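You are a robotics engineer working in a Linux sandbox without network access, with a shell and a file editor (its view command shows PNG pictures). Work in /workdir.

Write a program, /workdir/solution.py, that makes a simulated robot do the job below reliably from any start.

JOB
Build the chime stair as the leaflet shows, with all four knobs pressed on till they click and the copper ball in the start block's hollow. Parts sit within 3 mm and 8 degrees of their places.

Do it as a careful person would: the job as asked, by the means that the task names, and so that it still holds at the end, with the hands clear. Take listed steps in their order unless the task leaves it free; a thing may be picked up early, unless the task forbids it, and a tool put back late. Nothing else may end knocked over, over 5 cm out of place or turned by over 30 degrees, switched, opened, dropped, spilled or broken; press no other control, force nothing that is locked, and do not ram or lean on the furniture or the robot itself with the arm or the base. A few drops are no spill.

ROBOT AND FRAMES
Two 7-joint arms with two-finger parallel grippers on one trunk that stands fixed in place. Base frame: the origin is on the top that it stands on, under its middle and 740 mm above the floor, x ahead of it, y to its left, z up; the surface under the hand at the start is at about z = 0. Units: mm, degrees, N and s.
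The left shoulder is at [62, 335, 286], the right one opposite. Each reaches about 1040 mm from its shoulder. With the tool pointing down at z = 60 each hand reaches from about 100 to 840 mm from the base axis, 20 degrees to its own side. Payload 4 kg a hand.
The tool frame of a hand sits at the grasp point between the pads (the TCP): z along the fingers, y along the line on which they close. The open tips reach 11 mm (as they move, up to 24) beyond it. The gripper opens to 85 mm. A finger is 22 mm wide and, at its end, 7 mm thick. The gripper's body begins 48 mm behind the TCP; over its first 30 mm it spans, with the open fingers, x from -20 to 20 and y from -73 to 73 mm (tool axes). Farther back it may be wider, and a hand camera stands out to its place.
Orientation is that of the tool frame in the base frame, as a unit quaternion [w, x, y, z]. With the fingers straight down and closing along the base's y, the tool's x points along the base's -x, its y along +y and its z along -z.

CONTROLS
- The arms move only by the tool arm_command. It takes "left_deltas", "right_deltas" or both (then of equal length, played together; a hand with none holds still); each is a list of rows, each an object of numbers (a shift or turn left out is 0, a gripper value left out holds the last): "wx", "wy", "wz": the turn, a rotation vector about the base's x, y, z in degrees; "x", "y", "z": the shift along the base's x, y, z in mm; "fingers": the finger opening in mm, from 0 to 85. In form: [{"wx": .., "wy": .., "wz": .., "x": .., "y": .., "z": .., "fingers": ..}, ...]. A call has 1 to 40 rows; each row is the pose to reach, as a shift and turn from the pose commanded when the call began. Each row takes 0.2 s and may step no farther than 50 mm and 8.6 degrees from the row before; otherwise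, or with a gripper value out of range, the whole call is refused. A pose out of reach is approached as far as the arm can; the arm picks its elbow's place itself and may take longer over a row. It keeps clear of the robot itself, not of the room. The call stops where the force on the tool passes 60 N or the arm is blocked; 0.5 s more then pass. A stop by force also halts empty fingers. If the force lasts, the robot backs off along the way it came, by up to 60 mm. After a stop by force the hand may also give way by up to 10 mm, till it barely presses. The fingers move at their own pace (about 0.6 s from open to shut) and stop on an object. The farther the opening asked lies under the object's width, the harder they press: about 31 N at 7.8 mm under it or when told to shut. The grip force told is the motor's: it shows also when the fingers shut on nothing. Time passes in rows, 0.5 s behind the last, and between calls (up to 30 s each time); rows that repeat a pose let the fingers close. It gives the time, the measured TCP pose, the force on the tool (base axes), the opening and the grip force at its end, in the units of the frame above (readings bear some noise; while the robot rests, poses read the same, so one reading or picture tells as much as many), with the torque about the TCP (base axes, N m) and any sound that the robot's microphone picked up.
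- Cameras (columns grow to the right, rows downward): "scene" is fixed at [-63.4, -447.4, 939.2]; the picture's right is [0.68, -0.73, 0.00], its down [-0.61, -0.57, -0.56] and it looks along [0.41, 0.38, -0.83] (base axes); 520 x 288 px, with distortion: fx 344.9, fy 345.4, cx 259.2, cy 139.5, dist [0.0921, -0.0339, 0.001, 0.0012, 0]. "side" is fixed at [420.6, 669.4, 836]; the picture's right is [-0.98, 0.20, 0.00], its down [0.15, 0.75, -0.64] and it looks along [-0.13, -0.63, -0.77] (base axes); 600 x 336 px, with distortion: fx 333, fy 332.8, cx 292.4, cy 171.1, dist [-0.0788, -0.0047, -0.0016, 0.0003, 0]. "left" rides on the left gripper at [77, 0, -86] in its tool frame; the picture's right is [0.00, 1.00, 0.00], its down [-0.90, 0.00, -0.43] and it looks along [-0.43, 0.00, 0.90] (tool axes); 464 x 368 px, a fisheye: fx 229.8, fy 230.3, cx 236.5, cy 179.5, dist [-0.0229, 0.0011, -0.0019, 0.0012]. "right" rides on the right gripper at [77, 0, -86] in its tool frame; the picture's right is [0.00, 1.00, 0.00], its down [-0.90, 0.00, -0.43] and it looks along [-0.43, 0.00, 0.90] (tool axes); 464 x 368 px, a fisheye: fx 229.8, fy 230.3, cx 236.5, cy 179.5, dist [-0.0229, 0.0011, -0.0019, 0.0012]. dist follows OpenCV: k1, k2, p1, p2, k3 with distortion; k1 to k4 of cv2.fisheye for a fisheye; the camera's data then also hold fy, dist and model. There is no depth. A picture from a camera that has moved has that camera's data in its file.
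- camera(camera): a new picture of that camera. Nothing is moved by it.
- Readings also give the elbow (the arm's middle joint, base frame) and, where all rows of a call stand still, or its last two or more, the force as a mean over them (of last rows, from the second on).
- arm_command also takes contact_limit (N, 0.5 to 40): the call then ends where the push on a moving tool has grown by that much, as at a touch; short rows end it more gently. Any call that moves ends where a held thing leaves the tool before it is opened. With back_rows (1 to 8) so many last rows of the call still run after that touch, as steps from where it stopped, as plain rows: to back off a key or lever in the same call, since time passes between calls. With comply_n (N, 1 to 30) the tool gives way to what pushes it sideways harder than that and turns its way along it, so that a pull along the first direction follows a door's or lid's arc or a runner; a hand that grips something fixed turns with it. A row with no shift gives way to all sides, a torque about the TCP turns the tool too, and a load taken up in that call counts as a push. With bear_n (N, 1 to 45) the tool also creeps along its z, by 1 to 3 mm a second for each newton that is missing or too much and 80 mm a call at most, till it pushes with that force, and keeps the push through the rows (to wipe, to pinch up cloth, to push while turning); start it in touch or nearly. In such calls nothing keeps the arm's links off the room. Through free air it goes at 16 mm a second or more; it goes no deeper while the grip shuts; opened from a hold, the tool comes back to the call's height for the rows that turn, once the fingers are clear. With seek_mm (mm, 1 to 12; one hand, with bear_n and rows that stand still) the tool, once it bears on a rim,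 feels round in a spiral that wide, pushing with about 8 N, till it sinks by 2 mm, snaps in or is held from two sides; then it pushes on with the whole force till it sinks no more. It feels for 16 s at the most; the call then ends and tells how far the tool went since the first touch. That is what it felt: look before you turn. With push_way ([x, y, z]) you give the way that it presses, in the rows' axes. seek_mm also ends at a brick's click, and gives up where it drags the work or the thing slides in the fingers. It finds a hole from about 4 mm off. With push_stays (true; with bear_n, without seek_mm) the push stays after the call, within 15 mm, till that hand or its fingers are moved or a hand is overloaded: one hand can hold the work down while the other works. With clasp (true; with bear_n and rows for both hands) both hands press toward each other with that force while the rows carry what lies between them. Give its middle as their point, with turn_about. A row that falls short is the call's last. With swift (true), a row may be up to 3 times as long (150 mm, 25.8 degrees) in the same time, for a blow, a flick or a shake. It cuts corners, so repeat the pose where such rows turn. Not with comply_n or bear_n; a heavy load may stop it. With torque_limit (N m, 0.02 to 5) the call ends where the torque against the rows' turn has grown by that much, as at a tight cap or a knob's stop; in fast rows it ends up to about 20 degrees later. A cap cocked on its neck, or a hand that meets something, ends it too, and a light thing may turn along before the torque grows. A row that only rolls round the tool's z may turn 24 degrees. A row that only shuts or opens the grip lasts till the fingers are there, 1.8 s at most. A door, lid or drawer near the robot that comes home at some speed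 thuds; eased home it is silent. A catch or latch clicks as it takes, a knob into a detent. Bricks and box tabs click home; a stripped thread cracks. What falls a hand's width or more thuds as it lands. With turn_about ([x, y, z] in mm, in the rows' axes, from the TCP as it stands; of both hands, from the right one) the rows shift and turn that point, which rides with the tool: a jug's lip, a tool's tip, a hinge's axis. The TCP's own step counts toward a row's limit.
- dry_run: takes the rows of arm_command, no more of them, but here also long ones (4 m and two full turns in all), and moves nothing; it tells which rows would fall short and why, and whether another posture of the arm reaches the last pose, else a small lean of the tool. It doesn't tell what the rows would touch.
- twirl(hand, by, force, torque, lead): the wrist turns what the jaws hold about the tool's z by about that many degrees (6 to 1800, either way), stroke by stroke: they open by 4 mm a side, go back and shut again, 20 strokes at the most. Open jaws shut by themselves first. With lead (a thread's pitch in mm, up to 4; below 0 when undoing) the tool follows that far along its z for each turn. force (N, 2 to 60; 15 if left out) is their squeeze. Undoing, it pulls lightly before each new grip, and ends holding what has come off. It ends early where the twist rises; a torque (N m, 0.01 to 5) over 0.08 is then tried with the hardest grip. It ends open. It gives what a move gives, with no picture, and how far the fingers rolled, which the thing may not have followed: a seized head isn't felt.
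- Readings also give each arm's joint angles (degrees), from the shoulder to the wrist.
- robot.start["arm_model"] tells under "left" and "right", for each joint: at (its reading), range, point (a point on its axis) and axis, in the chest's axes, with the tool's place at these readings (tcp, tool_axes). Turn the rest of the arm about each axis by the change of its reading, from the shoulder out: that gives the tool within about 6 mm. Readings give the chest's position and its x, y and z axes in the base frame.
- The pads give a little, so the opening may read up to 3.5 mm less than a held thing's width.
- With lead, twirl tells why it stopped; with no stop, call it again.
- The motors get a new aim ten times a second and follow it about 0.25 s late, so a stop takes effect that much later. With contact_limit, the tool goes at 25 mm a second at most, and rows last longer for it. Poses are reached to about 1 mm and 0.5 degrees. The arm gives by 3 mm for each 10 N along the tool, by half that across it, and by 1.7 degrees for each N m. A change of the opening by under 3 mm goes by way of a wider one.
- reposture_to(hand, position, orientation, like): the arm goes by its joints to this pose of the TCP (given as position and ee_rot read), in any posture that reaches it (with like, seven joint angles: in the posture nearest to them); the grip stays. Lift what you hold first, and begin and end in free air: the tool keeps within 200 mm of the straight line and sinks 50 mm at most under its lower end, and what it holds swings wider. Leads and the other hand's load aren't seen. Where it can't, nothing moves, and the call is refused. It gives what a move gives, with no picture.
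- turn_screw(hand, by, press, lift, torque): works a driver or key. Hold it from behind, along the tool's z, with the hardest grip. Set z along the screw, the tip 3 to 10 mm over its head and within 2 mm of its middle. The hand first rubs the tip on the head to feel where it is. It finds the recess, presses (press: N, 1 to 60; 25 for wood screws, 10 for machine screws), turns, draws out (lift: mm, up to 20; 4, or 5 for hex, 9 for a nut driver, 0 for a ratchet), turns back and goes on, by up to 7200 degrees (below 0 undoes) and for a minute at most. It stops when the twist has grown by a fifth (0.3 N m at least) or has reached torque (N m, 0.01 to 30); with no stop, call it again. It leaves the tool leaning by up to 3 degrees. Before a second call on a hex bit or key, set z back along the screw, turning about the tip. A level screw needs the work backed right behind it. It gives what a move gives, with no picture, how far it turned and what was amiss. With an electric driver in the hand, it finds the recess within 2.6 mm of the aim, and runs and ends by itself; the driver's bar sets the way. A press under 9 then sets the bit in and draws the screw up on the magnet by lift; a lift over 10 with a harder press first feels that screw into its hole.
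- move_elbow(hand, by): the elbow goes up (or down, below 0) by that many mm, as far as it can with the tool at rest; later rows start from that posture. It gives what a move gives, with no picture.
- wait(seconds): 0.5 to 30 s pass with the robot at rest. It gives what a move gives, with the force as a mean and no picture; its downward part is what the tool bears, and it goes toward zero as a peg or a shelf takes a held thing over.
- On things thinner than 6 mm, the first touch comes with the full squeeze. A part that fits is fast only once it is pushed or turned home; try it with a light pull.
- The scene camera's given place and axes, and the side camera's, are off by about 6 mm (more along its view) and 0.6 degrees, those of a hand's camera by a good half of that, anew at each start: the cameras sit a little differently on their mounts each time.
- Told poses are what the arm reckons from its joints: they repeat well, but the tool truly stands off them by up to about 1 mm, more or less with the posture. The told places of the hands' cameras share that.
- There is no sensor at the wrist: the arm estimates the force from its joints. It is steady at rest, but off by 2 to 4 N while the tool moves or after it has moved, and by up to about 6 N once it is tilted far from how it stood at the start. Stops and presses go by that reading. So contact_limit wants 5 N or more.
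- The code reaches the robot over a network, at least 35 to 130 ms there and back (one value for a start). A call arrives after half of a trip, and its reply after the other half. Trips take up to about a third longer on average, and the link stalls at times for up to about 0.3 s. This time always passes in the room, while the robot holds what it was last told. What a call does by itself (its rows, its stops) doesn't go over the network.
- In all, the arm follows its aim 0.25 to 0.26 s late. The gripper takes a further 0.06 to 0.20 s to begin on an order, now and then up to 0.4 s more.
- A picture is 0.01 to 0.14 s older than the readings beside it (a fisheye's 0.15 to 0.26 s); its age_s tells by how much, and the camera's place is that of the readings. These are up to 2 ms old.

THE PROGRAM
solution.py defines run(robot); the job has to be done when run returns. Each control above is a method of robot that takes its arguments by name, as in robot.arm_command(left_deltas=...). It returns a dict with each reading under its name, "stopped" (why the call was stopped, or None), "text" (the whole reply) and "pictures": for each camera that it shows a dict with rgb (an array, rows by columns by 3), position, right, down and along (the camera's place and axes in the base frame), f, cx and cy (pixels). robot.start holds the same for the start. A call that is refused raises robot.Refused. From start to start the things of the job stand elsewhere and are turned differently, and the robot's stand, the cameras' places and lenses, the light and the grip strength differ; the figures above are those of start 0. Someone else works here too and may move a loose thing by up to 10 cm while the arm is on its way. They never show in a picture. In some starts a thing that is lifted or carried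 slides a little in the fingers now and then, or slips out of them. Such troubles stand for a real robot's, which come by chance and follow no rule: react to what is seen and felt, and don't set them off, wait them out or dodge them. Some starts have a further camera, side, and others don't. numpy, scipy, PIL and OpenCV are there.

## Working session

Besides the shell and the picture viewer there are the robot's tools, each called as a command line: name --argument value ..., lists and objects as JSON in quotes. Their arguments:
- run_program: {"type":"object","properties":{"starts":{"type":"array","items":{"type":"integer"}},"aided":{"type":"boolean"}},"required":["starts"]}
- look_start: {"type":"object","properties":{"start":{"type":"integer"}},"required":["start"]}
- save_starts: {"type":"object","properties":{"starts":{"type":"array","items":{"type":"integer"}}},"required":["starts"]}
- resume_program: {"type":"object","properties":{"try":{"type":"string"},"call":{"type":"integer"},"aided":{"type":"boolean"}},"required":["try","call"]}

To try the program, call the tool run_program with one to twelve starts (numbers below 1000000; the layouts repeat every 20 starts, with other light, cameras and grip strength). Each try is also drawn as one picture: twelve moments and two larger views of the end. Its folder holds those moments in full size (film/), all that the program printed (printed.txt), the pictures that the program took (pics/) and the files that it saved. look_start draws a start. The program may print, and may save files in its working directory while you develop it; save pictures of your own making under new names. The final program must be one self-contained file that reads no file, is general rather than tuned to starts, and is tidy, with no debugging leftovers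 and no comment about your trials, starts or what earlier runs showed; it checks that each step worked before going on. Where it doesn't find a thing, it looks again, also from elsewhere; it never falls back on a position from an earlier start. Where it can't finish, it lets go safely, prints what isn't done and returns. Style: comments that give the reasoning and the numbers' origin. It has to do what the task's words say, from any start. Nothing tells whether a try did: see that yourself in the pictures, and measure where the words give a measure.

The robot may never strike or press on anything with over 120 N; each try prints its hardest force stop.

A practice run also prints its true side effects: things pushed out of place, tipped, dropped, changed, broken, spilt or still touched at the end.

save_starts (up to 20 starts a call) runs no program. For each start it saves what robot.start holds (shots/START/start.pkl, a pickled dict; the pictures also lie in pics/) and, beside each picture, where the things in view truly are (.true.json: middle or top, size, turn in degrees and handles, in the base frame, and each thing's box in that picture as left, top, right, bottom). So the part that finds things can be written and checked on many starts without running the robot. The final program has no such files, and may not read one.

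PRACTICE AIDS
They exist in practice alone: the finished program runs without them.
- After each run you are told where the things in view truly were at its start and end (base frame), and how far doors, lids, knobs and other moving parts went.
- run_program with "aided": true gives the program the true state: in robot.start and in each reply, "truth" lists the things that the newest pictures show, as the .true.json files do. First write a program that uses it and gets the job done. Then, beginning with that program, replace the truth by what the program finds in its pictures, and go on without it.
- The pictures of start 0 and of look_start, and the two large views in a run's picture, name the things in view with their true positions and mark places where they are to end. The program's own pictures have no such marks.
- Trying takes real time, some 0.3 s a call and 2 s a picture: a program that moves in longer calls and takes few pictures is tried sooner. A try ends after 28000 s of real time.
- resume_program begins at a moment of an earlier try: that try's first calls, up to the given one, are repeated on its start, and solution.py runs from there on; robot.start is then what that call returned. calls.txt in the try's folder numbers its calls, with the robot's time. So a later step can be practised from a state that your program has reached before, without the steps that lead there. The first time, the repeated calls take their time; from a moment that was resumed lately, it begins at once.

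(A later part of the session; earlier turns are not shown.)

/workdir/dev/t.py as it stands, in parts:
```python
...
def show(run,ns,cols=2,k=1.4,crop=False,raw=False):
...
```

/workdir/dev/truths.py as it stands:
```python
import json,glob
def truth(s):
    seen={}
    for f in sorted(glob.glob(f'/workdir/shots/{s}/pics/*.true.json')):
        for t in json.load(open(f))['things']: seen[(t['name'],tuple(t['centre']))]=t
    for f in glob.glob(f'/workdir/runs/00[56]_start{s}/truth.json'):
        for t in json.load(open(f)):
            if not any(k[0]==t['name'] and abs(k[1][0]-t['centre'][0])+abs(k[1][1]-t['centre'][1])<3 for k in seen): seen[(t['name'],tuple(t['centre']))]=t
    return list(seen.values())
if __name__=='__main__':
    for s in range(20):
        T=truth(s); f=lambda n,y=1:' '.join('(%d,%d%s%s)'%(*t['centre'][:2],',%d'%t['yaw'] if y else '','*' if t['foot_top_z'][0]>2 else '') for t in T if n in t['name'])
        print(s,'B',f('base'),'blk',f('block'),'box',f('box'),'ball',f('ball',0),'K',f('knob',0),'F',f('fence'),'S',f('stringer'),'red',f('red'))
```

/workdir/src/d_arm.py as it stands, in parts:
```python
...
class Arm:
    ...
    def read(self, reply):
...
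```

```bash
cd /workdir; cat src/i_job.py src/y_dev.py
```

```text
# ---------------------------------------------------------------- the job

TRIES = 14              # for each part; each detour and each turning over counts as one


class Builder(Finder):

    # ---- taking a part

    def sight(self, arm, part, turns=False):
        """Measure a part anew from where the hand is. Somebody may have moved it."""
        scene, view, before = self.scene, arm.look(), part.T
        part.last_seen, others = before, scene.everything(part)
        if part.strayed:
            part.views.append(view)
            T = scene.locate(part, before)
            share = T is not None  #DBG
        else:
            share, T = scene.refit(part.shape, before, [view], others, turns=turns)
            T = T if share > SEEN else None
        note('sight', part.name, round(float(share), 2), *([] if T is None else [numbers(inv(before) @ T), numbers(T)]))  #DBG
        shown(view, [(part.shape, before if T is None else T)], others)  #DBG
        if T is None and view.is_screened(part.shape, before, Solids(others)):
            return
        part.T = T
        if T is None:
            if part.strayed or not scene.spot(part, [view], centre=before[:2, 3], radius=130):
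                scene.ruled_out.append((part.name, before))
            raise Trouble('it is not where it was')
        if apart(T, before) > 8 or turned(T, before) > 8:
            raise Trouble('it lies otherwise than it seemed')
        if isinstance(part, Bar) and not part.strayed:
            mark = view.shade(part.face[1], T @ part.face[0], Solids(others))
            part.mark = part.mark if mark is None else mark

    @staticmethod
    def grasp(arm, part, goal, away, grip, put):
        """Come in against the direction `away` till the tool is at `goal`, and grip."""
        arm.move(pose(*(part.rise - 3) * away) @ goal)
        if not arm.descend(goal, step=3):
            arm.trim(goal[:3, 3], within=0.8)
        arm.fingers(grip.width - SQUEEZE)
        if not arm.holds(grip, slack=1.2):
            arm.fingers(grip.width + OPEN_BY)
            raise Trouble('the grip missed')
        # The pads centre it and turn it square; along them it stays where it was. A round part
        # is from now on thought of as turned to suit the grip with which it is put in place.
        x, _, z, _, wy, _ = numbers(inv(arm.T) @ goal)
        miss, waist = pose(x, 0, z, wy=wy), part.waist * Z
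        part.held = miss @ inv(put.T)
        part.held[:3, 3] += apply(miss @ inv(grip.T), waist) - apply(part.held, waist)
        part.T, part.grip, part.views, arm.load = None, put, [], part

    def take(self, arm, part, grip, put):
        part.takes.append((arm, grip, part.T))
        self.travel(arm, backed(part.T @ grip.T, part.rise + 40), grip.width + OPEN_BY)
        self.sight(arm, part, turns=isinstance(part, EndPiece))
        arm.descend(backed(part.T @ grip.T, part.rise))
        self.sight(arm, part)
        goal = part.T @ grip.T
        part.takes[-1] = (arm, grip, part.T)
        if arm.room_to_grip(goal, grip, self.obstacles(arm, part)) < 0.3:
            raise Trouble('the fingers have no room')
        self.grasp(arm, part, goal, way_up(goal), grip, put)
        arm.glide(16 * Z, step=4)

    def hand_over(self, giver, meeting, grip):
        """The other hand measures the part, which may have slid down, and takes it with `grip`."""
        scene, taker, part = self.scene, self.other(giver), giver.load
        self.travel(giver, meeting @ inv(part.held))
        T, views = giver.T @ part.held, []
        start = T @ grip.T @ pose(z=-REACH_IN)
        self.travel(taker, start, grip.width + OPEN_BY)
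        others = scene.everything() + [(hand_shape(round(giver.gap)), giver.T)]
        try:
            for back in (REACH_IN, part.rise + 10):
                taker.descend(T @ grip.T @ pose(z=-back))
                views.append(taker.look())
                starts = [pose(*slid * giver.T[:3, 2]) @ T for slid in (0, 6, 12)]
                share, found = max((scene.refit(part.shape, guess, views, others, IN_HAND, False)
                                    for guess in starts), key=by_first)
                note('in hand', round(share, 2), numbers(inv(T) @ found))  #DBG
                shown(views[-1], [(part.shape, found)], others)  #DBG
                if share < SEEN:
                    raise Trouble('the other hand does not see it')
                T = found
            self.grasp(taker, part, T @ grip.T, -(T @ grip.T)[:3, 2], grip, grip)
        except Trouble:
            taker.move(start)
            raise
        giver.let_go(-giver.T[:3, 2])
        return taker

    def set_down(self, arm, place, grip):
        """Lower the held part till it or a finger tip touches, and let go."""
        part, goal = arm.load, place @ grip.T
        goal[:3, 3] += apply(place, part.waist * Z) - apply(goal @ part.held, part.waist * Z)
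        self.travel(arm, goal)
        arm.move(raised(goal, 16), step=5, contact_limit=10)
        arm.trim(raised(goal, 16)[:3, 3], within=0.6)
        arm.move(raised(goal, -2), step=1.2, contact_limit=7)
        part.T = part.last_seen = pose(*(arm.T - goal)[:2, 3]) @ place
        arm.let_go(way_up(goal))

    # ---- building a part in

    def find_stair(self, view, part, T):
        """The stair's pose as the arm has to reckon it in this posture; `part` is at T."""
        scene, stair = self.scene, self.scene.stair(part)
        others = scene.around() + [(part.shape, T)]
        work = Guess(scene.base, WORK)
        best = (*fit([view], [(stair, work)], others), work.T)
        note('stair', round(best[0], 2), work.strayed())  #DBG
        if best[0] < SEEN:                  # the base lies loose, and may have been shifted
            for T in view.sweep(base_shape(), scene.base[:2, 3], 120, 0):
                share, T = scene.refit(stair, T, [view], others, WORK)
                note('stair elsewhere', round(share, 2), numbers(inv(scene.base) @ T))  #DBG
                best = max(best, (share - 0.1, T), key=by_first)
        if best[0] < 0.3:
            raise Trouble('the stair was lost from sight')
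        before, scene.base = scene.base, levelled(best[1], 0)
        if apart(scene.base, before) > 8 or turned(scene.base, before) > 4:
            raise Trouble('the stair has been moved')
        return best[1]

    def line_up(self, arm):
        """Measure the held part and the stair in one picture. Gives the pose of the part's seat.
        The part may have slid down in the fingers, or swung between them."""
        scene, part, view = self.scene, arm.load, arm.look()
        T = view.tool @ part.held
        work = self.find_stair(view, part, T)
        others = scene.around() + [(scene.stair(), work)]
        pads = inv(part.held) @ pose(z=tip_reach(arm.gap) - 8)
        tilt = 0.1 if isinstance(part, Round) else 1

        def trial(slid, swung):
            guess = Guess(raised(T @ pads @ pose(wy=swung) @ inv(pads), -slid),
                          (0.6 + part.strayed, 0.5, 2, 0.3 * tilt, 3 * tilt, 0.3 * tilt), pads)
            share, = fit([view], [(part.shape, guess)], others, reaches=(6, 4, 2.5, 1.5, 1.5))
            return share - 0.04 * bool(slid or swung), guess.T

        trials = [trial(slid, 0) for slid in (0, 4, 8, 12)]
        if max(share for share, _ in trials) < SEEN and not isinstance(part, Round):
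            trials += [trial(slid, swung) for slid in (0, 6, 12, 18) for swung in (-14, -7, 0, 7, 14)]
        share, found = max(trials, key=by_first)
        note('line_up', round(share, 2), 'load', numbers(inv(T @ pads) @ found @ pads), 'off', numbers(inv(work @ part.target()) @ found))  #DBG
        shown(view, [(scene.stair(), work), (part.shape, found)], scene.around())  #DBG
        part.held = inv(view.tool) @ found
        return work @ part.target()

    def insert(self, arm, feel):
        """Bring the held part down into its seat. Tells whether it went in."""
        part = arm.load
        seat = self.line_up(arm)
        above = raised(seat, part.lead + 2)
        arm.move(above @ inv(part.held))
        arm.trim(above[:3, 3], part.held[:3, 3])

        def height():
            return (arm.T @ part.held)[2, 3] - seat[2, 3]

        # Where the fingers have no room at the seat they stop short; else it is pushed home.
        drop = height() + 2
        if part.grip.short:
            drop = min(drop, arm.T[2, 3] - (seat @ part.grip.T)[2, 3] - part.grip.short)
        end = max(0, height() - drop)
        note('aligned', numbers(inv(seat) @ arm.T @ part.held), 'end', round(end, 1))  #DBG
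        arm.glide(-drop * Z, step=1.2, contact_limit=7)
        note('descended', numbers(inv(seat) @ arm.T @ part.held))  #DBG
        entered = end + max(1.5, (part.lead - end) / 2)
        if feel and height() > entered and not arm.clicked:
            arm.command(np.zeros((2, 6)), bear_n=10, seek_mm=3, push_way=[0, 0, -1])
            note('sought', numbers(inv(seat) @ arm.T @ part.held))  #DBG
        if not isinstance(part, Knob):
            return height() < entered
        if not arm.clicked and height() < part.lead - 2:
            arm.glide(-(height() + 6) * Z, step=1.2, contact_limit=25)
        return arm.clicked

    def build_in(self, arm):
        scene, part = self.scene, arm.load
        seat = scene.base @ part.target()
        self.travel(arm, raised(seat, part.lead + 20) @ inv(part.held))
        arm.descend(raised(self.line_up(arm), part.lead + 6) @ inv(part.held))
        # Feeling round drags the loose base along, so it comes only after two plain tries.
        if not any(self.insert(arm, feel=k > 1) for k in range(5)):
            part.strayed = True             # it may not be the way round that it seemed
            raise Trouble('it would not go in')
        part.seat = part.target()
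        arm.let_go(Z)
        if not self.inspect(arm, part):
            part.seat, part.last_seen, part.strayed = None, seat, True
            raise Trouble('it is not seated')

    def press(self, arm, part, seat):
        """Press a part home with the closed fingers. Tells by how much it stands too high."""
        skin, solids = hand_shape(0).skin, Solids([(part.shape, seat)])
        goal = arm.T.copy()
        goal[:3, 3] += apply(seat, part.crown) + 15 * Z - apply(arm.T, tip_reach(0) * Z)
        while solids.clearance(apply(goal, skin), 1) > 0.1:
            goal = raised(goal, -0.2)
        arm.move(raised(goal, 14), fingers=0, step=12)
        arm.glide(-17 * Z, step=1.2, contact_limit=7)
        height = arm.T[2, 3] - goal[2, 3]
        note('felt', arm.T[:3, 3] - goal[:3, 3], arm.force)  #DBG
        arm.glide(55 * Z, step=12, fingers=part.grip.width + OPEN_BY)
        return height

    def looks_seated(self, part, view):
        """See whether a part is in its place, and just where: the next ones go by that."""
        scene, target = self.scene, part.target()
        work = self.find_stair(view, part, scene.base @ target)
        guess = Guess(work @ target, (1, 1, 0.3, 0.1, 0.1, 1))
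        share, = fit([view], [(part.shape, guess)], scene.around() + [(scene.stair(part), work)])
        note('inspect', part.name, round(share, 2), guess.strayed())  #DBG
        shown(view, [(scene.stair(part), work), (part.shape, guess.T)], scene.around())  #DBG
        if share < 0.4 or apart(guess.T, work @ target) > 2.5:
            return False
        part.seat = levelled(inv(work) @ guess.T, target[2, 3])
        return True

    def inspect(self, arm, part):
        """A knob has proved itself by its click. In doubt, look again from elsewhere."""
        if isinstance(part, Knob):
            return True
        seat = self.scene.base @ part.seat
        if part.crown is not None and abs(self.press(arm, part, seat)) > 2:
            return False
        return (self.looks_seated(part, arm.look())
                or any(self.looks_seated(part, view) for view in self.view_from(*seat[:2, 3])))

    # ---- the whole

    def put_back(self):
        """A part that is still held goes back to where it was taken from. One that has changed
        hands goes to a free place, or else to where it was at first."""
        for arm in self.arms:
            if part := arm.load:
                taker, grip, place = part.takes[-1]
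                if taker is not arm:
                    grip = part.grip
                    place = next(Planner(self, part).landings(arm, grip, 0), part.takes[0][2])
                self.set_down(arm, place, grip)

    def advance(self, part):
        """Make the next move with a part."""
        self.put_back()
        if part.T is None:
            self.search(part)
        _, arm, take, put, place, meeting = plan = Planner(self, part).plan()
        note('plan', part.name, arm.side, round(plan.cost, 1), numbers(take.T), take.tag, *([] if meeting is None else ['meeting', numbers(meeting)]), None if place is None else numbers(place))  #DBG
        self.take(arm, part, take, put if meeting is None else take)
        if meeting is not None:
            arm = self.hand_over(arm, meeting, put)
        if place is None:
            self.build_in(arm)
        else:
            self.set_down(arm, place, take)

    def install(self, part):
        for _ in range(TRIES):
            try:
                self.advance(part)
            except Trouble as trouble:
                print(f'The {part.name}: {trouble}.')
                note('TROUBLE', part.name, trouble)  #DBG
            if part.seat is not None:
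                return
        raise Trouble(f'the {part.name} could not be built in')

    def build(self):
        scene, ball = self.scene, self.scene.ball
        self.survey()
        for part in scene.parts:
            if part.seat is not None: continue  #DBG
            checkpoint(self, part)  #DBG
            self.install(part)
        # The hollow is shallow, and the later steps may have shaken the ball out of it.
        seat = scene.base @ ball.seat
        if not all(self.looks_seated(ball, view) for view in self.view_from(*seat[:2, 3])):
            ball.seat, ball.last_seen, ball.strayed = None, seat, True
            self.install(ball)

    def finish(self):
        for step in (self.put_back, lambda: self.park(self.left), lambda: self.park(self.right)):
            try:
                step()
            except Trouble as trouble:
                print(f'While clearing the hands: {trouble}.')
        missing = [part.name for part in self.scene.parts if part.seat is None]
        print('Not built in: ' + ', '.join(missing) if missing else 'The chime stair is built.')


def run(robot):
    builder = Builder(robot)
    try:
        builder.build()
    except Trouble as trouble:
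        print(f'Stopping: {trouble}.')
    builder.finish()


# ================= development hooks (not part of the final program)
import time, pickle, os, traceback, copy
np.set_printoptions(suppress=True, linewidth=250, precision=2)
DEV = dict(log=None, calls=0, t0=time.time(), n=0, time=0, offline=False)
def note(*a):
    if DEV['log'] is not None: print(*[str(x).replace('np.float64', '') for x in a], file=DEV['log'], flush=True)
def log(arm, r):
    DEV['time'] = r['time_s']
    extra = [l for l in r['text'].split('\n') if l and not l.startswith(('time_s', 'left_', 'right_', 'chest', 'stopped in row'))]
    extra = [l for l in extra if 'joints allow' not in l]
    note('   #%d t%.0f/%.0f' % (DEV['calls'], r['time_s'], time.time() - DEV['t0']), arm.side[0], arm.T[:3, 3].round(1), 'F', arm.force.round(1), 'gap', arm.gap, 'q', np.round(r[arm.side + '_joint angles']).astype(int), 'STOP ' + r['stopped'][:90] if r.get('stopped') else '', ' | '.join(extra)[:330] if DEV['calls'] else '')
def keep(view, arm, picture):
    DEV['n'] += 1; view.number = DEV['n']; view.raw = dict(picture=dict(picture), tcp=arm.T[:3, 3].copy(), gap=arm.gap, side=arm.side)
    view.raw['picture'] = {k: np.array(v) if k == 'rgb' else v for k, v in picture.items()}
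    note('   view', view.number)
    pickle.dump(dict(view.raw, mount=arm.mount.T, truth=DEV.get('truth')), open('view_%03d.pkl' % view.number, 'wb'))
def shown(view, placed, others):
    if DEV['log'] is not None and not DEV['offline']:
        flat = lambda L: [(s.edges if e else None, s.solids, getattr(s, 'radius', 0), s.convex, T) for (s, T), e in L]
        pickle.dump(dict(placed=flat((p, 1) for p in placed), others=flat((p, 0) for p in others)), open('shown_%03d.pkl' % view.number, 'wb'))
def state_of(b):
    s = b.scene; flat = lambda L: [(sh.solids, T) for sh, T in L]
    return dict(base=s.base, corner=s.corner, fixtures=flat(s.fixtures), trays=flat(s.trays), ruled_out=s.ruled_out, mounts=[a.mount.T for a in b.arms], busy=next((a.side for a in b.arms if not a.parked), None),
                parts=[{k: v for k, v in vars(p).items() if isinstance(v, (np.ndarray, int, float, bool, type(None)))} for p in s.parts], calls=DEV['calls'], n=DEV['n'])
def restore(b, d):
    s = b.scene
    def shape(solids): sh = Shape(); sh.solids = solids; return sh
    s.base, s.corner, s.ruled_out = d['base'], d['corner'], d['ruled_out']
    s.fixtures, s.trays = ([(shape(a), T) for a, T in d[k]] for k in ('fixtures', 'trays'))
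    for a, T in zip(b.arms, d['mounts']): a.mount = Guess(T, [.3] * 3 + [.05] * 3)
    for p, v in zip(s.parts, d['parts']): vars(p).update({k: v[k] for k in ('T', 'seat', 'last_seen')})
    for a in b.arms: a.parked = a.side != d['busy']
    DEV['calls'] = d['calls']; DEV['n'] = d['n']
class Enough(Exception): pass
def checkpoint(b, part):
    k = b.scene.parts.index(part); note('=====', k, part.name, 'call', DEV['calls'], 't', DEV['time'])
    pickle.dump(state_of(b), open('state_%02d.pkl' % k, 'wb'))
    if k >= CONFIG.get('until', 99): raise Enough()
class Counting:
    def __init__(s, r): s.r = r; s.start = r.start; s.Refused = r.Refused
    def __getattr__(s, n):
        def f(**k):
            DEV['calls'] += 1; r = getattr(s.r, n)(**k)
            if n == 'camera' and 'truth' in r: DEV['truth'] = r['truth']
            return r
        return f
_run = run
def run(robot):
    DEV['log'] = open('log.txt', 'w')
    try:
        if 'state' in CONFIG:
            def survey(b):
                t, d = min(CONFIG['state'], key=lambda e: abs(e[0] - robot.start['time_s'])); note('resumed', t, robot.start['time_s']); restore(b, pickle.loads(d))
            Builder.survey = survey
        _run(Counting(robot))
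    except Enough: pass
    except Exception:
        note(traceback.format_exc()); print(traceback.format_exc()[-600:])
    note('END', DEV['time'], time.time() - DEV['t0']); DEV['log'].close()
```

```bash
cd /workdir; cat dev/t.py dev/brief.py dev/lg.py dev/build.py dev/ed.py dev/x_drop.py dev/t_plan.py dev/t_recover.py; ls runs | tail -30
```

```text
import sys,glob,json,time,pickle; sys.path.insert(0,'/workdir/dev')
for f in sorted(glob.glob('/workdir/src/[a-y]_*.py')): exec(compile(open(f).read(),f,'exec'))
CONFIG={}
from PIL import Image
from truths import truth
np.set_printoptions(suppress=True,linewidth=180,precision=2)
def loadpic(f):
    d=json.load(open(f[:-4]+'.json')); d['rgb']=np.array(Image.open(f).convert('RGB')); return d
def save(a,name='a',k=1):
    im=Image.fromarray(np.clip(a,0,255).astype(np.uint8))
    if k!=1: im=im.resize((int(im.width*k),int(im.height*k)),Image.LANCZOS)
    im.save('/workdir/pics/'+name+'.png')
def mont(ims,cols):
    H=max(i.shape[0] for i in ims); W=max(i.shape[1] for i in ims); rows=(len(ims)+cols-1)//cols
    M=np.zeros((H*rows,W*cols,3),np.uint8)
    for k,i in enumerate(ims): M[(k//cols)*H:(k//cols)*H+i.shape[0],(k%cols)*W:(k%cols)*W+i.shape[1]]=np.clip(i,0,255)
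    return M
def toolpose(rep,side):
    q=rep[side+'_ee_rot']; T=np.eye(4); T[:3,:3]=Rotation.from_quat([*q[1:],q[0]]).as_matrix(); T[:3,3]=rep[side+'_position']; return T
def views(run,mounts=None,gap=85):
    import re,os
    fs=[f for f in sorted(glob.glob(f'/workdir/runs/{run}/pics/*.png')) if not f.split('/')[-1].startswith('000_') and f.endswith(('left.png','right.png'))]
    mounts=mounts or {s:Guess(np.eye(4),[4]*3+[.5]*3) for s in ('left','right')}; out=[]; P=[]
    if run[:3] in ('005','006'):
        num=lambda t:np.array([float(x) for x in t.split()])
        for l in open(f'/workdir/runs/{run}/log.txt'):
            m=re.match(r'(.) (post|to \[(.*?)\]) err \[(.*?)\]',l)
            if m: P.append((num(m[3]) if m[3] else np.array([370,230 if m[1]=='l' else -230,260]))+num(m[4]))
        P=[P[k] for k in [0,1,2,3,4,5,6,8,10,11,12,13,15]]
    for i,f in enumerate(fs):
        p=loadpic(f); s=f.split('_')[-1][:-4]; A=np.array([p['right'],p['down'],p['along']]).T
        v=View(p,P[i] if P else p['position']-A@CAMERA[:3,:3].T@CAMERA[:3,3],mounts[s],gap); v.side=s; v.file=f; out.append(v)
    return out
def calviews(s):
    cal=pickle.load(open('/workdir/dev/cal.pkl','rb'))[s]
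    return views(SURVEY[s] if s else '003_start0',{k:Guess(cal[i],[.3]*3+[.05]*3) for i,k in enumerate(('left','right'))}),cal
def rgb_of(v): return np.sqrt(v.light*255).round().astype(np.uint8)
def overlay(v,placed,k=3,pad=12,reach=1.5,others=(),crop=True,mask=False):
    pts=[]
    for i,(sh,T) in enumerate(placed):
        P,n,o,w=v.find_edges(sh,T,Solids([*others,*placed[:i],*placed[i+1:]]),reach); pts+=list(zip(v.project(P),o,w))
    uv=np.array([p[0] for p in pts]).reshape(-1,2)
    lo,hi=(np.clip(uv.min(0)-pad,0,[463,367]).astype(int),np.clip(uv.max(0)+pad,0,[464,368]).astype(int)) if crop and len(uv) else (np.array([0,0]),np.array([464,368]))
    im=rgb_of(v)
    if mask: im[(cv2.morphologyEx(v.free,cv2.MORPH_GRADIENT,np.ones((2,2),np.uint8))>0)]=(255,255,0)
    if k<0: k=-k/max(hi-lo)
    im=cv2.resize(im[lo[1]:hi[1],lo[0]:hi[0]],None,fx=k,fy=k,interpolation=cv2.INTER_CUBIC)
    for p,o,w in pts: cv2.circle(im,tuple(np.round((p-lo+.5)*k-.5).astype(int).tolist()),1,(0,0,255) if w<.25 else (0,255,255) if abs(o)<.7 else (255,0,0),-1)
    return im
def grid(v,T,u0,u1,v0,v1,k=6,tick=10):
    u,w=np.meshgrid(np.arange(u0,u1,1/k),np.arange(v1,v0,-1/k)); im=v.sample(rgb_of(v),v.project(apply(T,np.dstack([u,w,0*u]))),cv2.INTER_CUBIC); ov=im.copy()
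    for a in range(int(np.ceil(u0/tick))*tick,int(u1)+1,tick): cv2.line(ov,(int((a-u0)*k),0),(int((a-u0)*k),9999),(0,255,255)); cv2.putText(im,str(a),(int((a-u0)*k)+1,10),0,.35,(255,0,0))
    for a in range(int(np.ceil(v0/tick))*tick,int(v1)+1,tick): cv2.line(ov,(0,int((v1-a)*k)),(9999,int((v1-a)*k)),(0,255,255)); cv2.putText(im,str(a),(1,int((v1-a)*k)-2),0,.35,(255,0,0))
    return (im*.8+ov*.2).astype(np.uint8)
SURVEY={int(r.split('start')[1]):r.split('/')[-1] for r in glob.glob('/workdir/runs/00[56]_*')}
def rv(run,n):
    d=pickle.load(open(f'/workdir/runs/{run}/view_{n:03d}.pkl','rb')); v=View(d['picture'],d['tcp'],Guess(d['mount'],[.3]*3+[.05]*3),d['gap']); v.side=d['side']; v.number=n; return v
def rshown(run,n):
    d=pickle.load(open(f'/workdir/runs/{run}/shown_{n:03d}.pkl','rb')); out=[]
    for key in ('placed','others'):
        L=[]
        for e,so,r,c,T in d[key]:
            s=Sphere(r,COPPER) if r else Shape(convex=c); s.solids=so
            if e is not None: s.edges=e
            L.append((s,T))
        out.append(L)
    return out
def show(run,ns,cols=2,k=1.4,crop=False,raw=False):
    import os; ims=[]
    for n in ns:
        v=rv(run,n)
        if not raw and os.path.exists(f'/workdir/runs/{run}/shown_{n:03d}.pkl'):
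            P,O=rshown(run,n); im=overlay(v,P,k=k,others=O,crop=crop)
        else: im=cv2.resize(rgb_of(v),None,fx=abs(k) if k>0 else 1,fy=abs(k) if k>0 else 1,interpolation=cv2.INTER_CUBIC)
        cv2.putText(im,str(n),(4,16),0,.6,(255,0,255),2); ims.append(im)
    save(mont(ims,cols))
import sys,re,glob
def n(s): return [float(x) for x in s.split()]
runs=[r.split('/')[-1] for a in sys.argv[1:] if a!='-q' for r in sorted(glob.glob('/workdir/runs/'+a+('*' if '_' not in a else '')),key=lambda r:int(r.split('start')[-1]))]
for run in runs:
    out=''
    for l in open(f'/workdir/runs/{run}/log.txt'):
        B=[x for x in re.findall(r'\[([-\d. e]+)\]',l)]; w=l.split()
        sh=lambda: re.search(r' (-?\d\.\d+|0) ',l)[1].lstrip('0')
        if l.startswith('====='): out+='\n'+w[1]+' '+w[2][:6]
        elif l.startswith('calibrated'): out+=' cal%.2f'%float(w[1])
        elif l.startswith('plan'): out+=' '+('L' if ' left ' in l else 'R')+('' if l.strip().endswith('None') else '(detour)')
        elif l.startswith('sight'): out+=' s'+sh()
        elif l.startswith('stair else'): out+=' E'+sh()
        elif l.startswith('stair'): out+=' w'+sh()
        elif l.startswith('line_up'):
            ld=n(B[0]); out+='/'+sh()+('<SLID %.1f,%.1f,%.1f r%.1f>'%(*ld[:3],ld[4]) if max(abs(x) for x in ld[:3])>1.5 or abs(ld[4])>2 else '')
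        elif l.startswith('aligned'): end=float(w[-1])
        elif l.startswith('descended'): o=n(B[0]); out+=' D%.1f'%(o[2]-end)
        elif l.startswith(('sought','pressed')): o=n(B[0]); out+=' %s%.1f'%(w[0][:4].upper(),o[2])
        elif l.startswith('felt'): out+=' F%.1f'%n(B[0])[2]
        elif l.startswith('inspect'): out+='/i'+sh()
        elif l.startswith('ball at'): out+=' ball'+sh()
        elif l.startswith('TROUBLE'): out+=' !'+l[8:].strip()[-30:]+'!'
        elif l.startswith('END'): out+=' END %.0f/%.0f'%(float(w[1]),float(w[2]))
        elif l.startswith('Traceback'): out+=' !TRACEBACK!'
        if 'left the tool' in l: out+=' <LEFT TOOL>'
        if re.search('heard',l): out+=' <'+l.split('heard:')[1].strip()[:14]+'>'
    L=out.split('\n')
    if '-q' in sys.argv: L=[l for i,l in enumerate(L) if i==0 or re.search(r'!|SLID|LEFT|thud| E\.|detour|D.*D[-\d]|END',l)]
    print(run,'\n   '.join(L))
import sys,re
f=sys.argv[1]; f=f if '/' in f else '/workdir/runs/%s/log.txt'%f
a=int(sys.argv[2]) if len(sys.argv)>2 else 0; b=int(sys.argv[3]) if len(sys.argv)>3 else a; mode=sys.argv[4] if len(sys.argv)>4 else 's'
k=-1
for l in open(f):
    l=l.rstrip()
    if l.startswith('====='): k=int(l.split()[1])
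    if not a<=k<=b: continue
    l=re.sub(r' +',' ',l).replace('[ ','[').replace(' ]',']').replace('stopped in row','row').replace('the force on the tool changed by as much as was asked','LIMIT')
    if mode=='s' and (l.startswith(('cmd',' view','swing')) or l.startswith(' #') and 'STOP' not in l and len(l.split(']')[-1])<3): continue
    if mode=='m': l=re.sub(r'q \[.*?\]','',l)
    print(l[:int(sys.argv[5]) if len(sys.argv)>5 else 230])
import sys,glob,re
args=dict(a.split('=') for a in sys.argv[1:] if '=' in a); final='final' in sys.argv
src=''.join(open(f).read() for f in sorted(glob.glob('/workdir/src/[a-x]_*.py')))
if final: src=''.join(l for l in src.splitlines(True) if '#DBG' not in l)
else:
    cfg={}
    if 'until' in args: cfg['until']=int(args['until'])
    if 'state' in args:      # state=RUN:K,RUN:K
        cfg['state']=[]
        for a in args['state'].split(','):
            r,k=a.split(':'); l=[l for l in open(f'/workdir/runs/{r}/log.txt') if l.startswith('===== %s '%k)][0].split()
            print(r,'call',l[-3],'t',l[-1]); cfg['state'].append((float(l[-1]),open(f'/workdir/runs/{r}/state_{int(k):02d}.pkl','rb').read()))
    src+=open('/workdir/src/y_dev.py').read()+'CONFIG = %r\n'%cfg
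    if 'extra' in args: src+=open(args['extra']).read()
compile(src,'s','exec'); open('/workdir/solution.py','w').write(src); print(len(src.splitlines()),'lines')
def sub(p,a,b,c=1):
    p='/workdir/src/'+p; s=open(p).read(); assert a in s,(p,a[:80]); open(p,'w').write(s.replace(a,b,c))
def between(p,a,z,b):
    p='/workdir/src/'+p; s=open(p).read(); i=s.index(a); j=s.index(z,i) if z else len(s); open(p,'w').write(s[:i]+b+s[j:])
# deliberate drops, then the normal recovery. Even starts: stringers and bars; odd: the rest.
def drop_test(b):
    s = b.scene; b.survey(); seed = int(abs(s.base[0, 3]) * 1000) % 99991; rng = np.random.default_rng(seed)
    todo = CONFIG['todo'][min(CONFIG['todo'], key=lambda y: abs(y - b.left.robot.start['left_position'][0]))] if 'todo' in CONFIG else None
    todo = todo or ([0, 1, 2, 3] if seed % 2 else [8, 9, 11, 12, 13, 15]); done = set(); plain = Builder.build_in
    def build_in(b, arm):
        part = arm.load; k = s.parts.index(part)
        if k in done: return plain(b, arm)
        done.add(k); grip = part.grip; stops = s.free_places(part, part.rests[0])[:200]; solids = b.obstacles(arm)
        for _ in range(400):
            S = levelled(stops[rng.integers(len(stops))], 0)
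            lean = 0 if k == 10 else rng.uniform(55, 85)
            a = rng.choice([0, 90, 180, 270]) + rng.normal(0, 8)
            if isinstance(part, (Stringer, Fence)): a = rng.choice([0, 180]) + rng.normal(0, 8); lean -= 15
            if isinstance(part, Bar): a = rng.choice([90, 270]) + rng.normal(0, 8)
            T = S @ pose(0, 0, 0, *lean * spoke(a)) @ inv(part.held)
            sk = np.vstack([hand_shape(85).skin, apply(part.held, part.shape.skin)])
            T = raised(T, rng.uniform(22, 40) - apply(T, sk)[:, 2].min())
            if arm.room(T, 85, solids, 15) >= 15: break
        else: return plain(b, arm)
        b.travel(arm, T); part.last_seen, part.strayed = arm.T @ part.held, True; note('DROP', k, numbers(part.last_seen))
        arm.load = None; arm.fingers(min(85, grip.width + 30)); part.last_seen = pose(*part.last_seen[:3, 3], wz=heading(S))
        raise Trouble('dropped on purpose')
    Builder.build_in = build_in
    for k in todo:
        checkpoint(b, s.parts[k])
        try: b.install(s.parts[k])
        except Trouble as t:
            note('GAVE UP', k, t)
            if k in (0, 1, 8, 9, 11, 12): break
Builder.build = drop_test
exec(open('/workdir/dev/t.py').read())
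class Fake:
    def __init__(s,k): s.start=pickle.load(open(f'/workdir/shots/{k}/start.pkl','rb'))
def setup(k):
    b=Builder(Fake(k)); sc=b.scene; T=truth(k); used=[]
    at=lambda t,z:pose(*t['centre'][:2],z,wz=t['yaw'])
    get=lambda n:[t for t in T if n in t['name']]
    sc.base=at(get('base')[0],0); f=get('fence'); mid=pose(*(np.array(f[0]['centre'][:2])+f[1]['centre'][:2])/2,wz=f[0]['yaw'])
    sc.trays.append((tray_shape(143,148.5,DARK),mid@pose(0,-89.5))); y0={8:50,18:50}.get(k,f[0]['centre'][1]+310); x0=683 if k in(5,6,8,18) else 733
    sc.corner=pose(x0,y0-633); sc.fixtures+=[(walls_shape(),sc.corner)]
    cal=pickle.load(open('/workdir/dev/cal.pkl','rb')); sc.fixtures.append((leaflet_shape(),levelled(cal[k][3],0) if k in cal else pose(x0-195,y0)))
    s=get('stringer'); sc.trays.append((pale_tray_shape(),pose(*(np.array(s[0]['centre'][:2])+s[1]['centre'][:2])/2,wz=s[0]['yaw'])@pose(0,-88.5)))
    for p in sc.parts:
        for t in get(p.name.replace(' bar',' chime')):
            if not any(t is u for u in used):
                used.append(t); p.T=at(t,p.waits_at or sc.floor(at(t,0)))
                if isinstance(p,Fence): sc.fixtures.append((fence_stand_shape(),p.T))
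                break
    return b
if __name__=='__main__':
  for k in [int(a) for a in sys.argv[1:]]:
    b=setup(k); out=[]; t0=time.time()
    for p in b.scene.parts:
        if p.T is not None:
            t=time.time(); tag=''
            try:
                p.last_seen=p.T; pl=Planner(b,p).plan(); T=pl.place; pl.arm.parked=False; b.other(pl.arm).parked=True
                if T is not None: tag='D(%d,%d)'%tuple(T[:2,3])
            except Trouble as e: out.append(p.name+' FAIL '+str(e)); pl=None
            if pl:
                lean=round(math.degrees(math.acos(np.clip(-pl.take.T[2,2],-1,1))))
                if tag or pl.cost>3.5 or lean and not isinstance(p,Bar): out.append('%s %s%.0f%s%s%s%s'%(p.name,pl.arm.side[0],pl.cost,' lean%d'%lean if lean else '',pl.take.tag if isinstance(p,Round) else '',tag,' %.0fs'%(time.time()-t) if time.time()-t>3 else ''))
        p.takes=[(None,None,p.T)]; p.seat=p.target(); p.T=None
    print(k,'%.0fs'%(time.time()-t0),' | '.join(out),flush=True)
# t_recover.py SEED N part-indices...: plan from random rests with perfect execution
import sys; A=[int(a) for a in sys.argv[1:]]; sys.argv=['x']
exec(open('/workdir/dev/t_plan.py').read().split("if __name__")[0])
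rng=np.random.default_rng(A[0])
for it in range(A[1]):
  for k in A[2:]:
    lay=int(rng.integers(20)); b=setup(lay); sc=b.scene
    for p in sc.parts[:k]: p.takes=[(None,None,p.T)]; p.seat=p.target(); p.T=None
    p=sc.parts[k]; p.takes=[(None,None,p.T)]; p.T=None; p.strayed=True; r=int(rng.integers(len(p.rests)))
    if isinstance(p,Knob) and rng.random()<.3: r=13
    rel=Relief(sc.everything(),2); sk=apply(p.rests[r],p.shape.skin)
    while True:
        T=pose(*(sc.base[:2,3]+rng.uniform([-150,-350],[250,350])),wz=rng.uniform(0,360)); z=sc.floor(T)
        if rel.under(apply(T,sk)).max()<z+.5 and apply(T,sk)[:,0].min()>130: break
    p.T=p.last_seen=raised(T,z)@p.rests[r]; out='%d %s tilt%d (%d,%d,%d):'%(lay,p.name,round(tilt(p.T)),*T[:2,3],heading(T))
    for _ in range(6):
        t=time.time()
        try: pl=Planner(b,p).plan()
        except Trouble as e: out+=' FAIL %s %.0fs'%(e,time.time()-t); break
        tool=p.T@pl.take.T; out+=' | %s%.0f lean%d %.0fs'%(pl.arm.side[0],pl.cost,180-tilt(tool),time.time()-t)
        if pl.meeting is not None: out+=' MEET(%d,%d,%d) %d/%d'%(*apply(pl.meeting,p.shape.middle),180-tilt(pl.meeting@pl.take.T),180-tilt(pl.meeting@pl.put.T))
        if pl.place is None: break
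        p.T=p.last_seen=pl.place; out+=' ->(%d,%d) tilt%d drop%.0f'%(*p.T[:2,3],round(tilt(p.T)),Planner.drop(pl.take,raised(p.T,-sc.floor(p.T))))
    else: out+=' ENDLESS'
    print(out,flush=True)
008_start1
008_start3
008_start6
008_start9
009_start6
010_start9
011_start20
011_start21
011_start22
011_start23
011_start24
011_start25
011_start26
011_start27
011_start28
011_start29
011_start30
011_start31
012_start12
012_start14
012_start15
012_start17
012_start18
012_start19
013_start40
013_start41
013_start42
013_start43
013_start44
013_start45
```

```bash
cd /workdir; python3 dev/brief.py -q 013 | cut -c1-220 | head -120
```

```text
013_start40  cal0.98 cal0.99
   0 string L s.88 s.9 !stringer dropped on purpose! L s1.0 s1.0 w.93/.59 w.92/.78 D0.3 w.94/i.75
   1 string L s.89 s.9 !stringer dropped on purpose! L s1.0 s1.0 w.86/.57 w.86/.76 D0.0 w.87/i.77
   2 purple L s.85 s.9 !purple bar dropped on purpose! L s1.0 s1.0 ! lies otherwise than it seemed! L s1.0 s1.0 w.77/.79<SLID -2.0,-0.0,2.5 r-0.5> w.76/.82 D1.6 F-0.5 w.77/i.87
   3 blue L s.85 s.85 ! it slipped out of the fingers! <LEFT TOOL> !r the hand caught on something! L(detour) s1.0 s1.0 ! lies otherwise than it seemed! !ar no way to take it was found! !ar no way to take it was found! !
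013_start41  cal0.99 cal0.99
   8 start R s.74 s.71 !start block dropped on purpose! R(detour) s1.0 s1.0 R s1.0 s1.0 w.82/.65 w.83/.62 D1.1 w.92/i.7
   9 end R(detour) s.77 s.62 L s.81 s.77 !end box dropped on purpose! L s1.0 s1.0 w.79/.67 w.79/.72 D1.4 w.91/i.68
   11 fence R s.86 s.85 !fence dropped on purpose! R s1.0 s1.0 w.89/.8<SLID 1.8,0.5,1.0 r-2.5> w.9/.8 D-0.4 F0.1 w.83/i.88
   12 fence R s.85 s.86 !fence dropped on purpose! R s1.0 s1.0 w.84/.47 w.85/.47<SLID 0.4,-0.1,16.0 r2.7> D10.1 !fence the arm fell short!
   13 knob R !knob the arm fell short! R s.8 s.8 !knob dropped on purpose! R s1.0 s1.0 w.6/.6 w.57/.53 <snap> D-1.8
   15 knob R s.6 s.53 !knob dropped on purpose! R s1.0 s1.0 w.59/.62 w.6/.52 <snap> D-0.8 END 1089/1508
013_start42  cal0.99 cal0.98
   8 start R s.73 s.69 !start block dropped on purpose! L(detour) s1.0 s1.0 L s1.0 s1.0 w.8/.7 w.76/.73 D5.6 w.75/.7 D1.2 w.93/i.66
   9 end R(detour) s.72 s.67 R s.72 s.73 !end box dropped on purpose! R(detour) s1.0 s1.0 L s1.0 s1.0 w.93/.83 w.92/.83 D0.5 w.93/i.81
   11 fence R s.84 s.85 <LEFT TOOL> ! it slipped out of the fingers! R s1.0 s1.0 w.87/.8 w.88/.8 D-0.9 F-0.2 w.85/i.84
   12 fence R s.85 s.84 !fence dropped on purpose! R s1.0 s1.0 ! lies otherwise than it seemed! R s1.0 ! lies otherwise than it seemed! R s1.0 s1.0 w.86/.76 w.85/.73 D-0.7 F-0.5 w.81/i.83
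   13 knob L s.8 s.8 <thud> !knob dropped on purpose! R s1.0 s1.0 w.8/.6 w.8/.6 D3.6 <snap>
   15 knob R s.8 s.8 !knob dropped on purpose! R(detour) s1.0 s1.0 L(detour) s1.0 s1.0 L s1.0 s1.0 w.84/.52<SLID -2.4,0.1,2.8 r-0.0> w.84/.56 D3.2 w.76/.39<SLID -3.3,0.1,3.5 r-0.0> D-1.0 w.77/.46<SLID -1.7,-0.1,1.8 r-0.0
013_start43  cal0.99 cal0.99
   0 string L s.88 s.89 !stringer dropped on purpose! R s1.0 s1.0 w.92/.7<SLID -0.4,-0.1,16.2 r-3.9> w.91/.86<SLID -1.0,0.1,4.7 r2.7> D2.7 w.92/i.75
   1 string L s.88 s.88 !stringer dropped on purpose! L s1.0 s1.0 w.55/.81 w.55/.83 D-1.2 w.59/i.8
   2 purple L s.84 s.87 !purple bar dropped on purpose! L s1.0 s1.0 <LEFT TOOL> !purple bar the grip missed! L(detour) s1.0 s1.0 ! lies otherwise than it seemed! L(detour) s1.0 s1.0 L s1.0 ! lies otherwise than it seemed
   3 blue R s.9 s.87 !blue bar dropped on purpose! !ar no way to take it was found! !ar no way to take it was found! !ar no way to take it was found! !ar no way to take it was found! !ar no way to take it was found! !ar Traceback (most recent call last):
  File "/workdir/dev/brief.py", line 12, in <module>
    elif l.startswith('sight'): out+=' s'+sh()
                                          ~~^^
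  File "/workdir/dev/brief.py", line 8, in <lambda>
    sh=lambda: re.search(r' (-?\d\.\d+|0) ',l)[1].lstrip('0')
               ~~~~~~~~~~~~~~~~~~~~~~~~~~~~~~~^^^
TypeError: 'NoneType' object is not subscriptable
```

```bash
cd /workdir; sed -i "s/sh=lambda: re.search(r' (-?\\\\d\\\\.\\\\d+|0) ',l)\[1\].lstrip('0')/sh=lambda: (re.search(r' (-?\\\\d\\\\.\\\\d+|0) ',l+' ') or [0,'?'])[1].lstrip('0')/" dev/brief.py; sed -i "s/re.search(r' (-?\\\\d\\\\.\\\\d+|0) ',l+' ')/re.search(r' (-?\\\\d\\\\.\\\\d+|0) ',l.strip()+' ')/" dev/brief.py; grep -n "sh=lambda" dev/brief.py; python3 dev/lg.py 013_start41 12 13 m 200 | sed -n '/DROP 12/,/DROP 13/p' | tail -75 | head -62
```

```text
8:        sh=lambda: (re.search(r' (-?\d\.\d+|0) ',l.strip()+' ') or [0,'?'])[1].lstrip('0')
 view 52
stair 0.84 [0.09 -0.27 -0.09 -0.08 0.04 0.04]
line_up 0.47 load [-0.52 0.26 -0.76 -0.03 0.94 0.18] off [0.14 -0.05 43.52 0.07 -1.04 -0.31]
cmd 5 [0.1 -0.58 -15.97 1.04 0.05 0.31] None {'contact_limit': 10}
 #360 t792/1037 l [342.9 -21.3 112.4] F [0.2 -0.7 0.6] gap 8.3 
 #361 t793/1038 l [342.9 -21.2 112.5] F [0.2 -0.5 0.2] gap 8.3 
 view 53
stair 0.85 [0.09 0.17 -0.45 -0.16 0.06 -0.06]
line_up 0.47 load [0.37 -0.06 15.96 -0.02 2.7 0.13] off [0.87 -0.11 11.26 -0.12 -2.74 0.08]
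cmd 2 [-0.1 -1.88 11.87 2.74 -0.17 -0.09] None {}
 #363 t794/1040 l [342.5 -23.4 125.] F [-0.1 -0.7 0.4] gap 8.3 
aligned [0.18 0.07 24.46 0.39 0.12 -0.16] end 0
cmd 24 [-0. -0. -26.46 0. 0. 0.] None {'contact_limit': 7}
 #364 t798/1046 l [342.8 -22.4 110.7] F [0.5 0.2 1.5] gap 8.3  STOP row 16 (left hand): LIMIT; the
descended [-0.64 0.23 10.12 0.23 -0.04 -0.16]
cmd 2 [0. 0. 0. 0. 0. 0.] 18.3 {}
 #365 t799/1047 l [342.6 -22.8 110.6] F [0.5 1. 0.8] gap 18.4 
cmd 6 [0. 0. 55. 0. 0. 0.] None {}
 #366 t801/1049 l [342.1 -23.1 165.8] F [0.8 -0.5 -0.8] gap 18.4 
cmd 5 [0.46 14.02 -41.43 0. 0. 0.] 0 {}
 #367 t803/1051 l [343.9 -11.8 131.1] F [-0.6 -2.3 13.4] gap 0.0 
TROUBLE fence the arm fell short
===== 13 knob call 367 t 802.7
plan knob right 7.8 [4.74 1.73 27.82 173.25 30.56 -22.81] (7.5, 0, -15) None
route 86995 [[344, -12, 152], [349, 233, 152], [370, 400, 260]]
cmd 2 [0. 0. 21.28 0. 0. 0.] None {}
 #368 t820/1087 l [342.7 -9. 145.7] F [0.8 0.2 0.4] gap 0.0 
TROUBLE knob the arm fell short
plan knob right 8.8 [4.74 -1.72 27.82 -173.26 30.54 22.81] (7.5, 0, -15) None
route 86527 [[343, -9, 152], [348, 233, 152], [370, 400, 260]]
cmd 2 [0. 0. 6.43 0. 0. 0.] None {}
 #369 t838/1118 l [343.6 -9. 152.] F [0. 0.1 -0.4] gap 0.0 
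cmd 1 [0. 0. 0. 0. 0. 0.] 85 {}
 #370 t839/1120 l [343.5 -9. 151.7] F [-0.1 -0.2 0.4] gap 85.2 
swing [348. 233. 152.] -90 [20. 14. 0. 124. 2. 43. 69.]
 #371 t842/1122 l [347.7 233.7 151.9] F [1.3 -1. 0.] gap 85.2 
swing [370. 400. 260.] -90 [-13. 5. 0. 111. 0. 64. 103.]
 #372 t844/1125 l [370. 399.9 260.5] F [0.7 -0.7 -0.5] gap 85.2 
route 37389 [[330, -367, 260], [264, -269, 158]]
cmd 1 [0. 0. 0. 0. 0. 0.] 28 {}
 #373 t846/1126 r [329.6 -367.2 259.9] F [-0.9 -1.8 -1.9] gap 28.4 
swing [264. -269. 158.] -20 [7. 11. 0. 129. -8. 53. -21.]
 #374 t852/1131 r [263.2 -269.2 157.8] F [-1.8 -0.4 -0.2] gap 28.4 
 #375 t854/1132 r [263.2 -269.2 157.9] F [-1.8 -0.4 -0.7] gap 28.4 
 view 54
sight knob 0.8 [0.01 0.15 -0.03 0. 0.01 0.32] [258.97 -267.33 3.6 0. 0.01 0.31]
cmd 22 [0.52 0.17 -102.47 -0.07 0.12 0.36] None {'contact_limit': 10}
 #377 t859/1137 r [263.9 -269.5 54.7] F [-0.8 1.6 0.5] gap 28.4 
 #378 t860/1138 r [264.1 -269.5 54.9] F [-1. 1.5 -0.2] gap 28.4 
 view 55
sight knob 0.8 [0.04 -0.77 -0.16 -0. 0. 0.57] [259.01 -268.1 3.44 0. 0.01 0.88]
cmd 2 [-0.32 -0.25 -2.64 -0.04 0.04 0.44] None {}
 #380 t861/1140 r [263.9 -269.1 52.8] F [-1.9 0.3 0.9] gap 28.4 
cmd 9 [-0.12 -0.65 -21.54 -0.05 -0.01 -0.07] None {'contact_limit': 10}
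 #381 t863/1143 r [263.5 -269.8 31.2] F [-2.6 0.8 0.3] gap 28.4 
cmd 2 [0. 0. 0. 0. 0. 0.] 7 {}
 #382 t864/1144 r [263.6 -269.8 31.2] F [-2.2 2.3 1.2] gap 14.8 
cmd 5 [0. 0. 16. 0. 0. 0.] None {}
 #383 t866/1147 r [264.2 -269.9 47.3] F [-1.1 0.7 2.3] gap 14.8 
route 43813 [[264, -270, 53], [258, -306, 54], [277, -346, 54], [322, -380, 54], [389, -394, 70], [470, -378, 91], [550, -327, 91]]
cmd 2 [0. 0. 5.25 0. 0. 0.] None {}
 #384 t868/1150 r [264. -269.9 52.4] F [-1.7 -0.5 0.3] gap 14.8 
```

```bash
cd /workdir; python3 dev/lg.py 013_start41 12 12 m 200 | sed -n '/DROP 12/,$p' | head -70 | grep -v "^cmd\|^ #\|swing"; python3 -c "
exec(open('dev/t.py').read())
show('013_start41',[50,51,52,53],cols=2,k=1.5)
"
```

```text
DROP 12 [334.88 -291.47 75.58 57.97 27.32 53.8]
TROUBLE fence dropped on purpose
route 14396 [[364, -328, 192], [335, -291, 210]]
 view 46
glimpses [((0.83), array([354., -304., 19.])), ((0.79), array([352., -304., 12.])), ((0.78), array([353., -305., 21.])), ((0.75), array([353., -306., 16.])), ((0.74), array([353., -305., 15.]))]
route 35274 [[335, -292, 210], [484, -292, 210]]
 view 47
locate fence 0.81 [350.85 -306.45 15.68] 110 (10, 10, 10, 6, 6, 6)
flips [((0.81), (-0.02), 110), ((0.76), (-0.04), 71)]
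plan fence right 9.3 [70.21 18.84 15.64 89.25 12.18 -13.2] 9 meeting [460.28 -25.14 124.94 0.53 -68.89 -165.93] None
route 19162 [[484, -292, 210], [420, -268, 167]]
 view 48
locate fence 0.83 [350.69 -306.65 15.72] 110 (4, 4, 0.5, 0.15, 0.15, 4)
flips [((0.8), (-0.0), 110), ((0.74), (-0.04), 70)]
sight fence 1.0 [-0.22 0.06 0.04 0.01 -0. -0.07] [331.26 -279.49 27.78 103.74 38.79 20.27]
 view 49
locate fence 0.8 [351.47 -305.96 15.88] 112 (10, 10, 10, 6, 6, 6)
flips [((0.79), (-0.0), 112), ((0.79), (-0.04), 69)]
sight fence 1.0 [1.06 1.54 -0.12 2.22 -0.05 -1.76] [332.45 -279.1 29.17 105.13 40.95 18.42]
route 57179 [[402, -252, 126], [428, -152, 126], [452, -58, 92], [419, -30, 89], [390, -29, 150]]
route 85827 [[370, 400, 260], [445, 72, 222]]
 view 50
in hand 0.73 [-0.35 -2.91 2.42 0.1 0.56 0.44]
```

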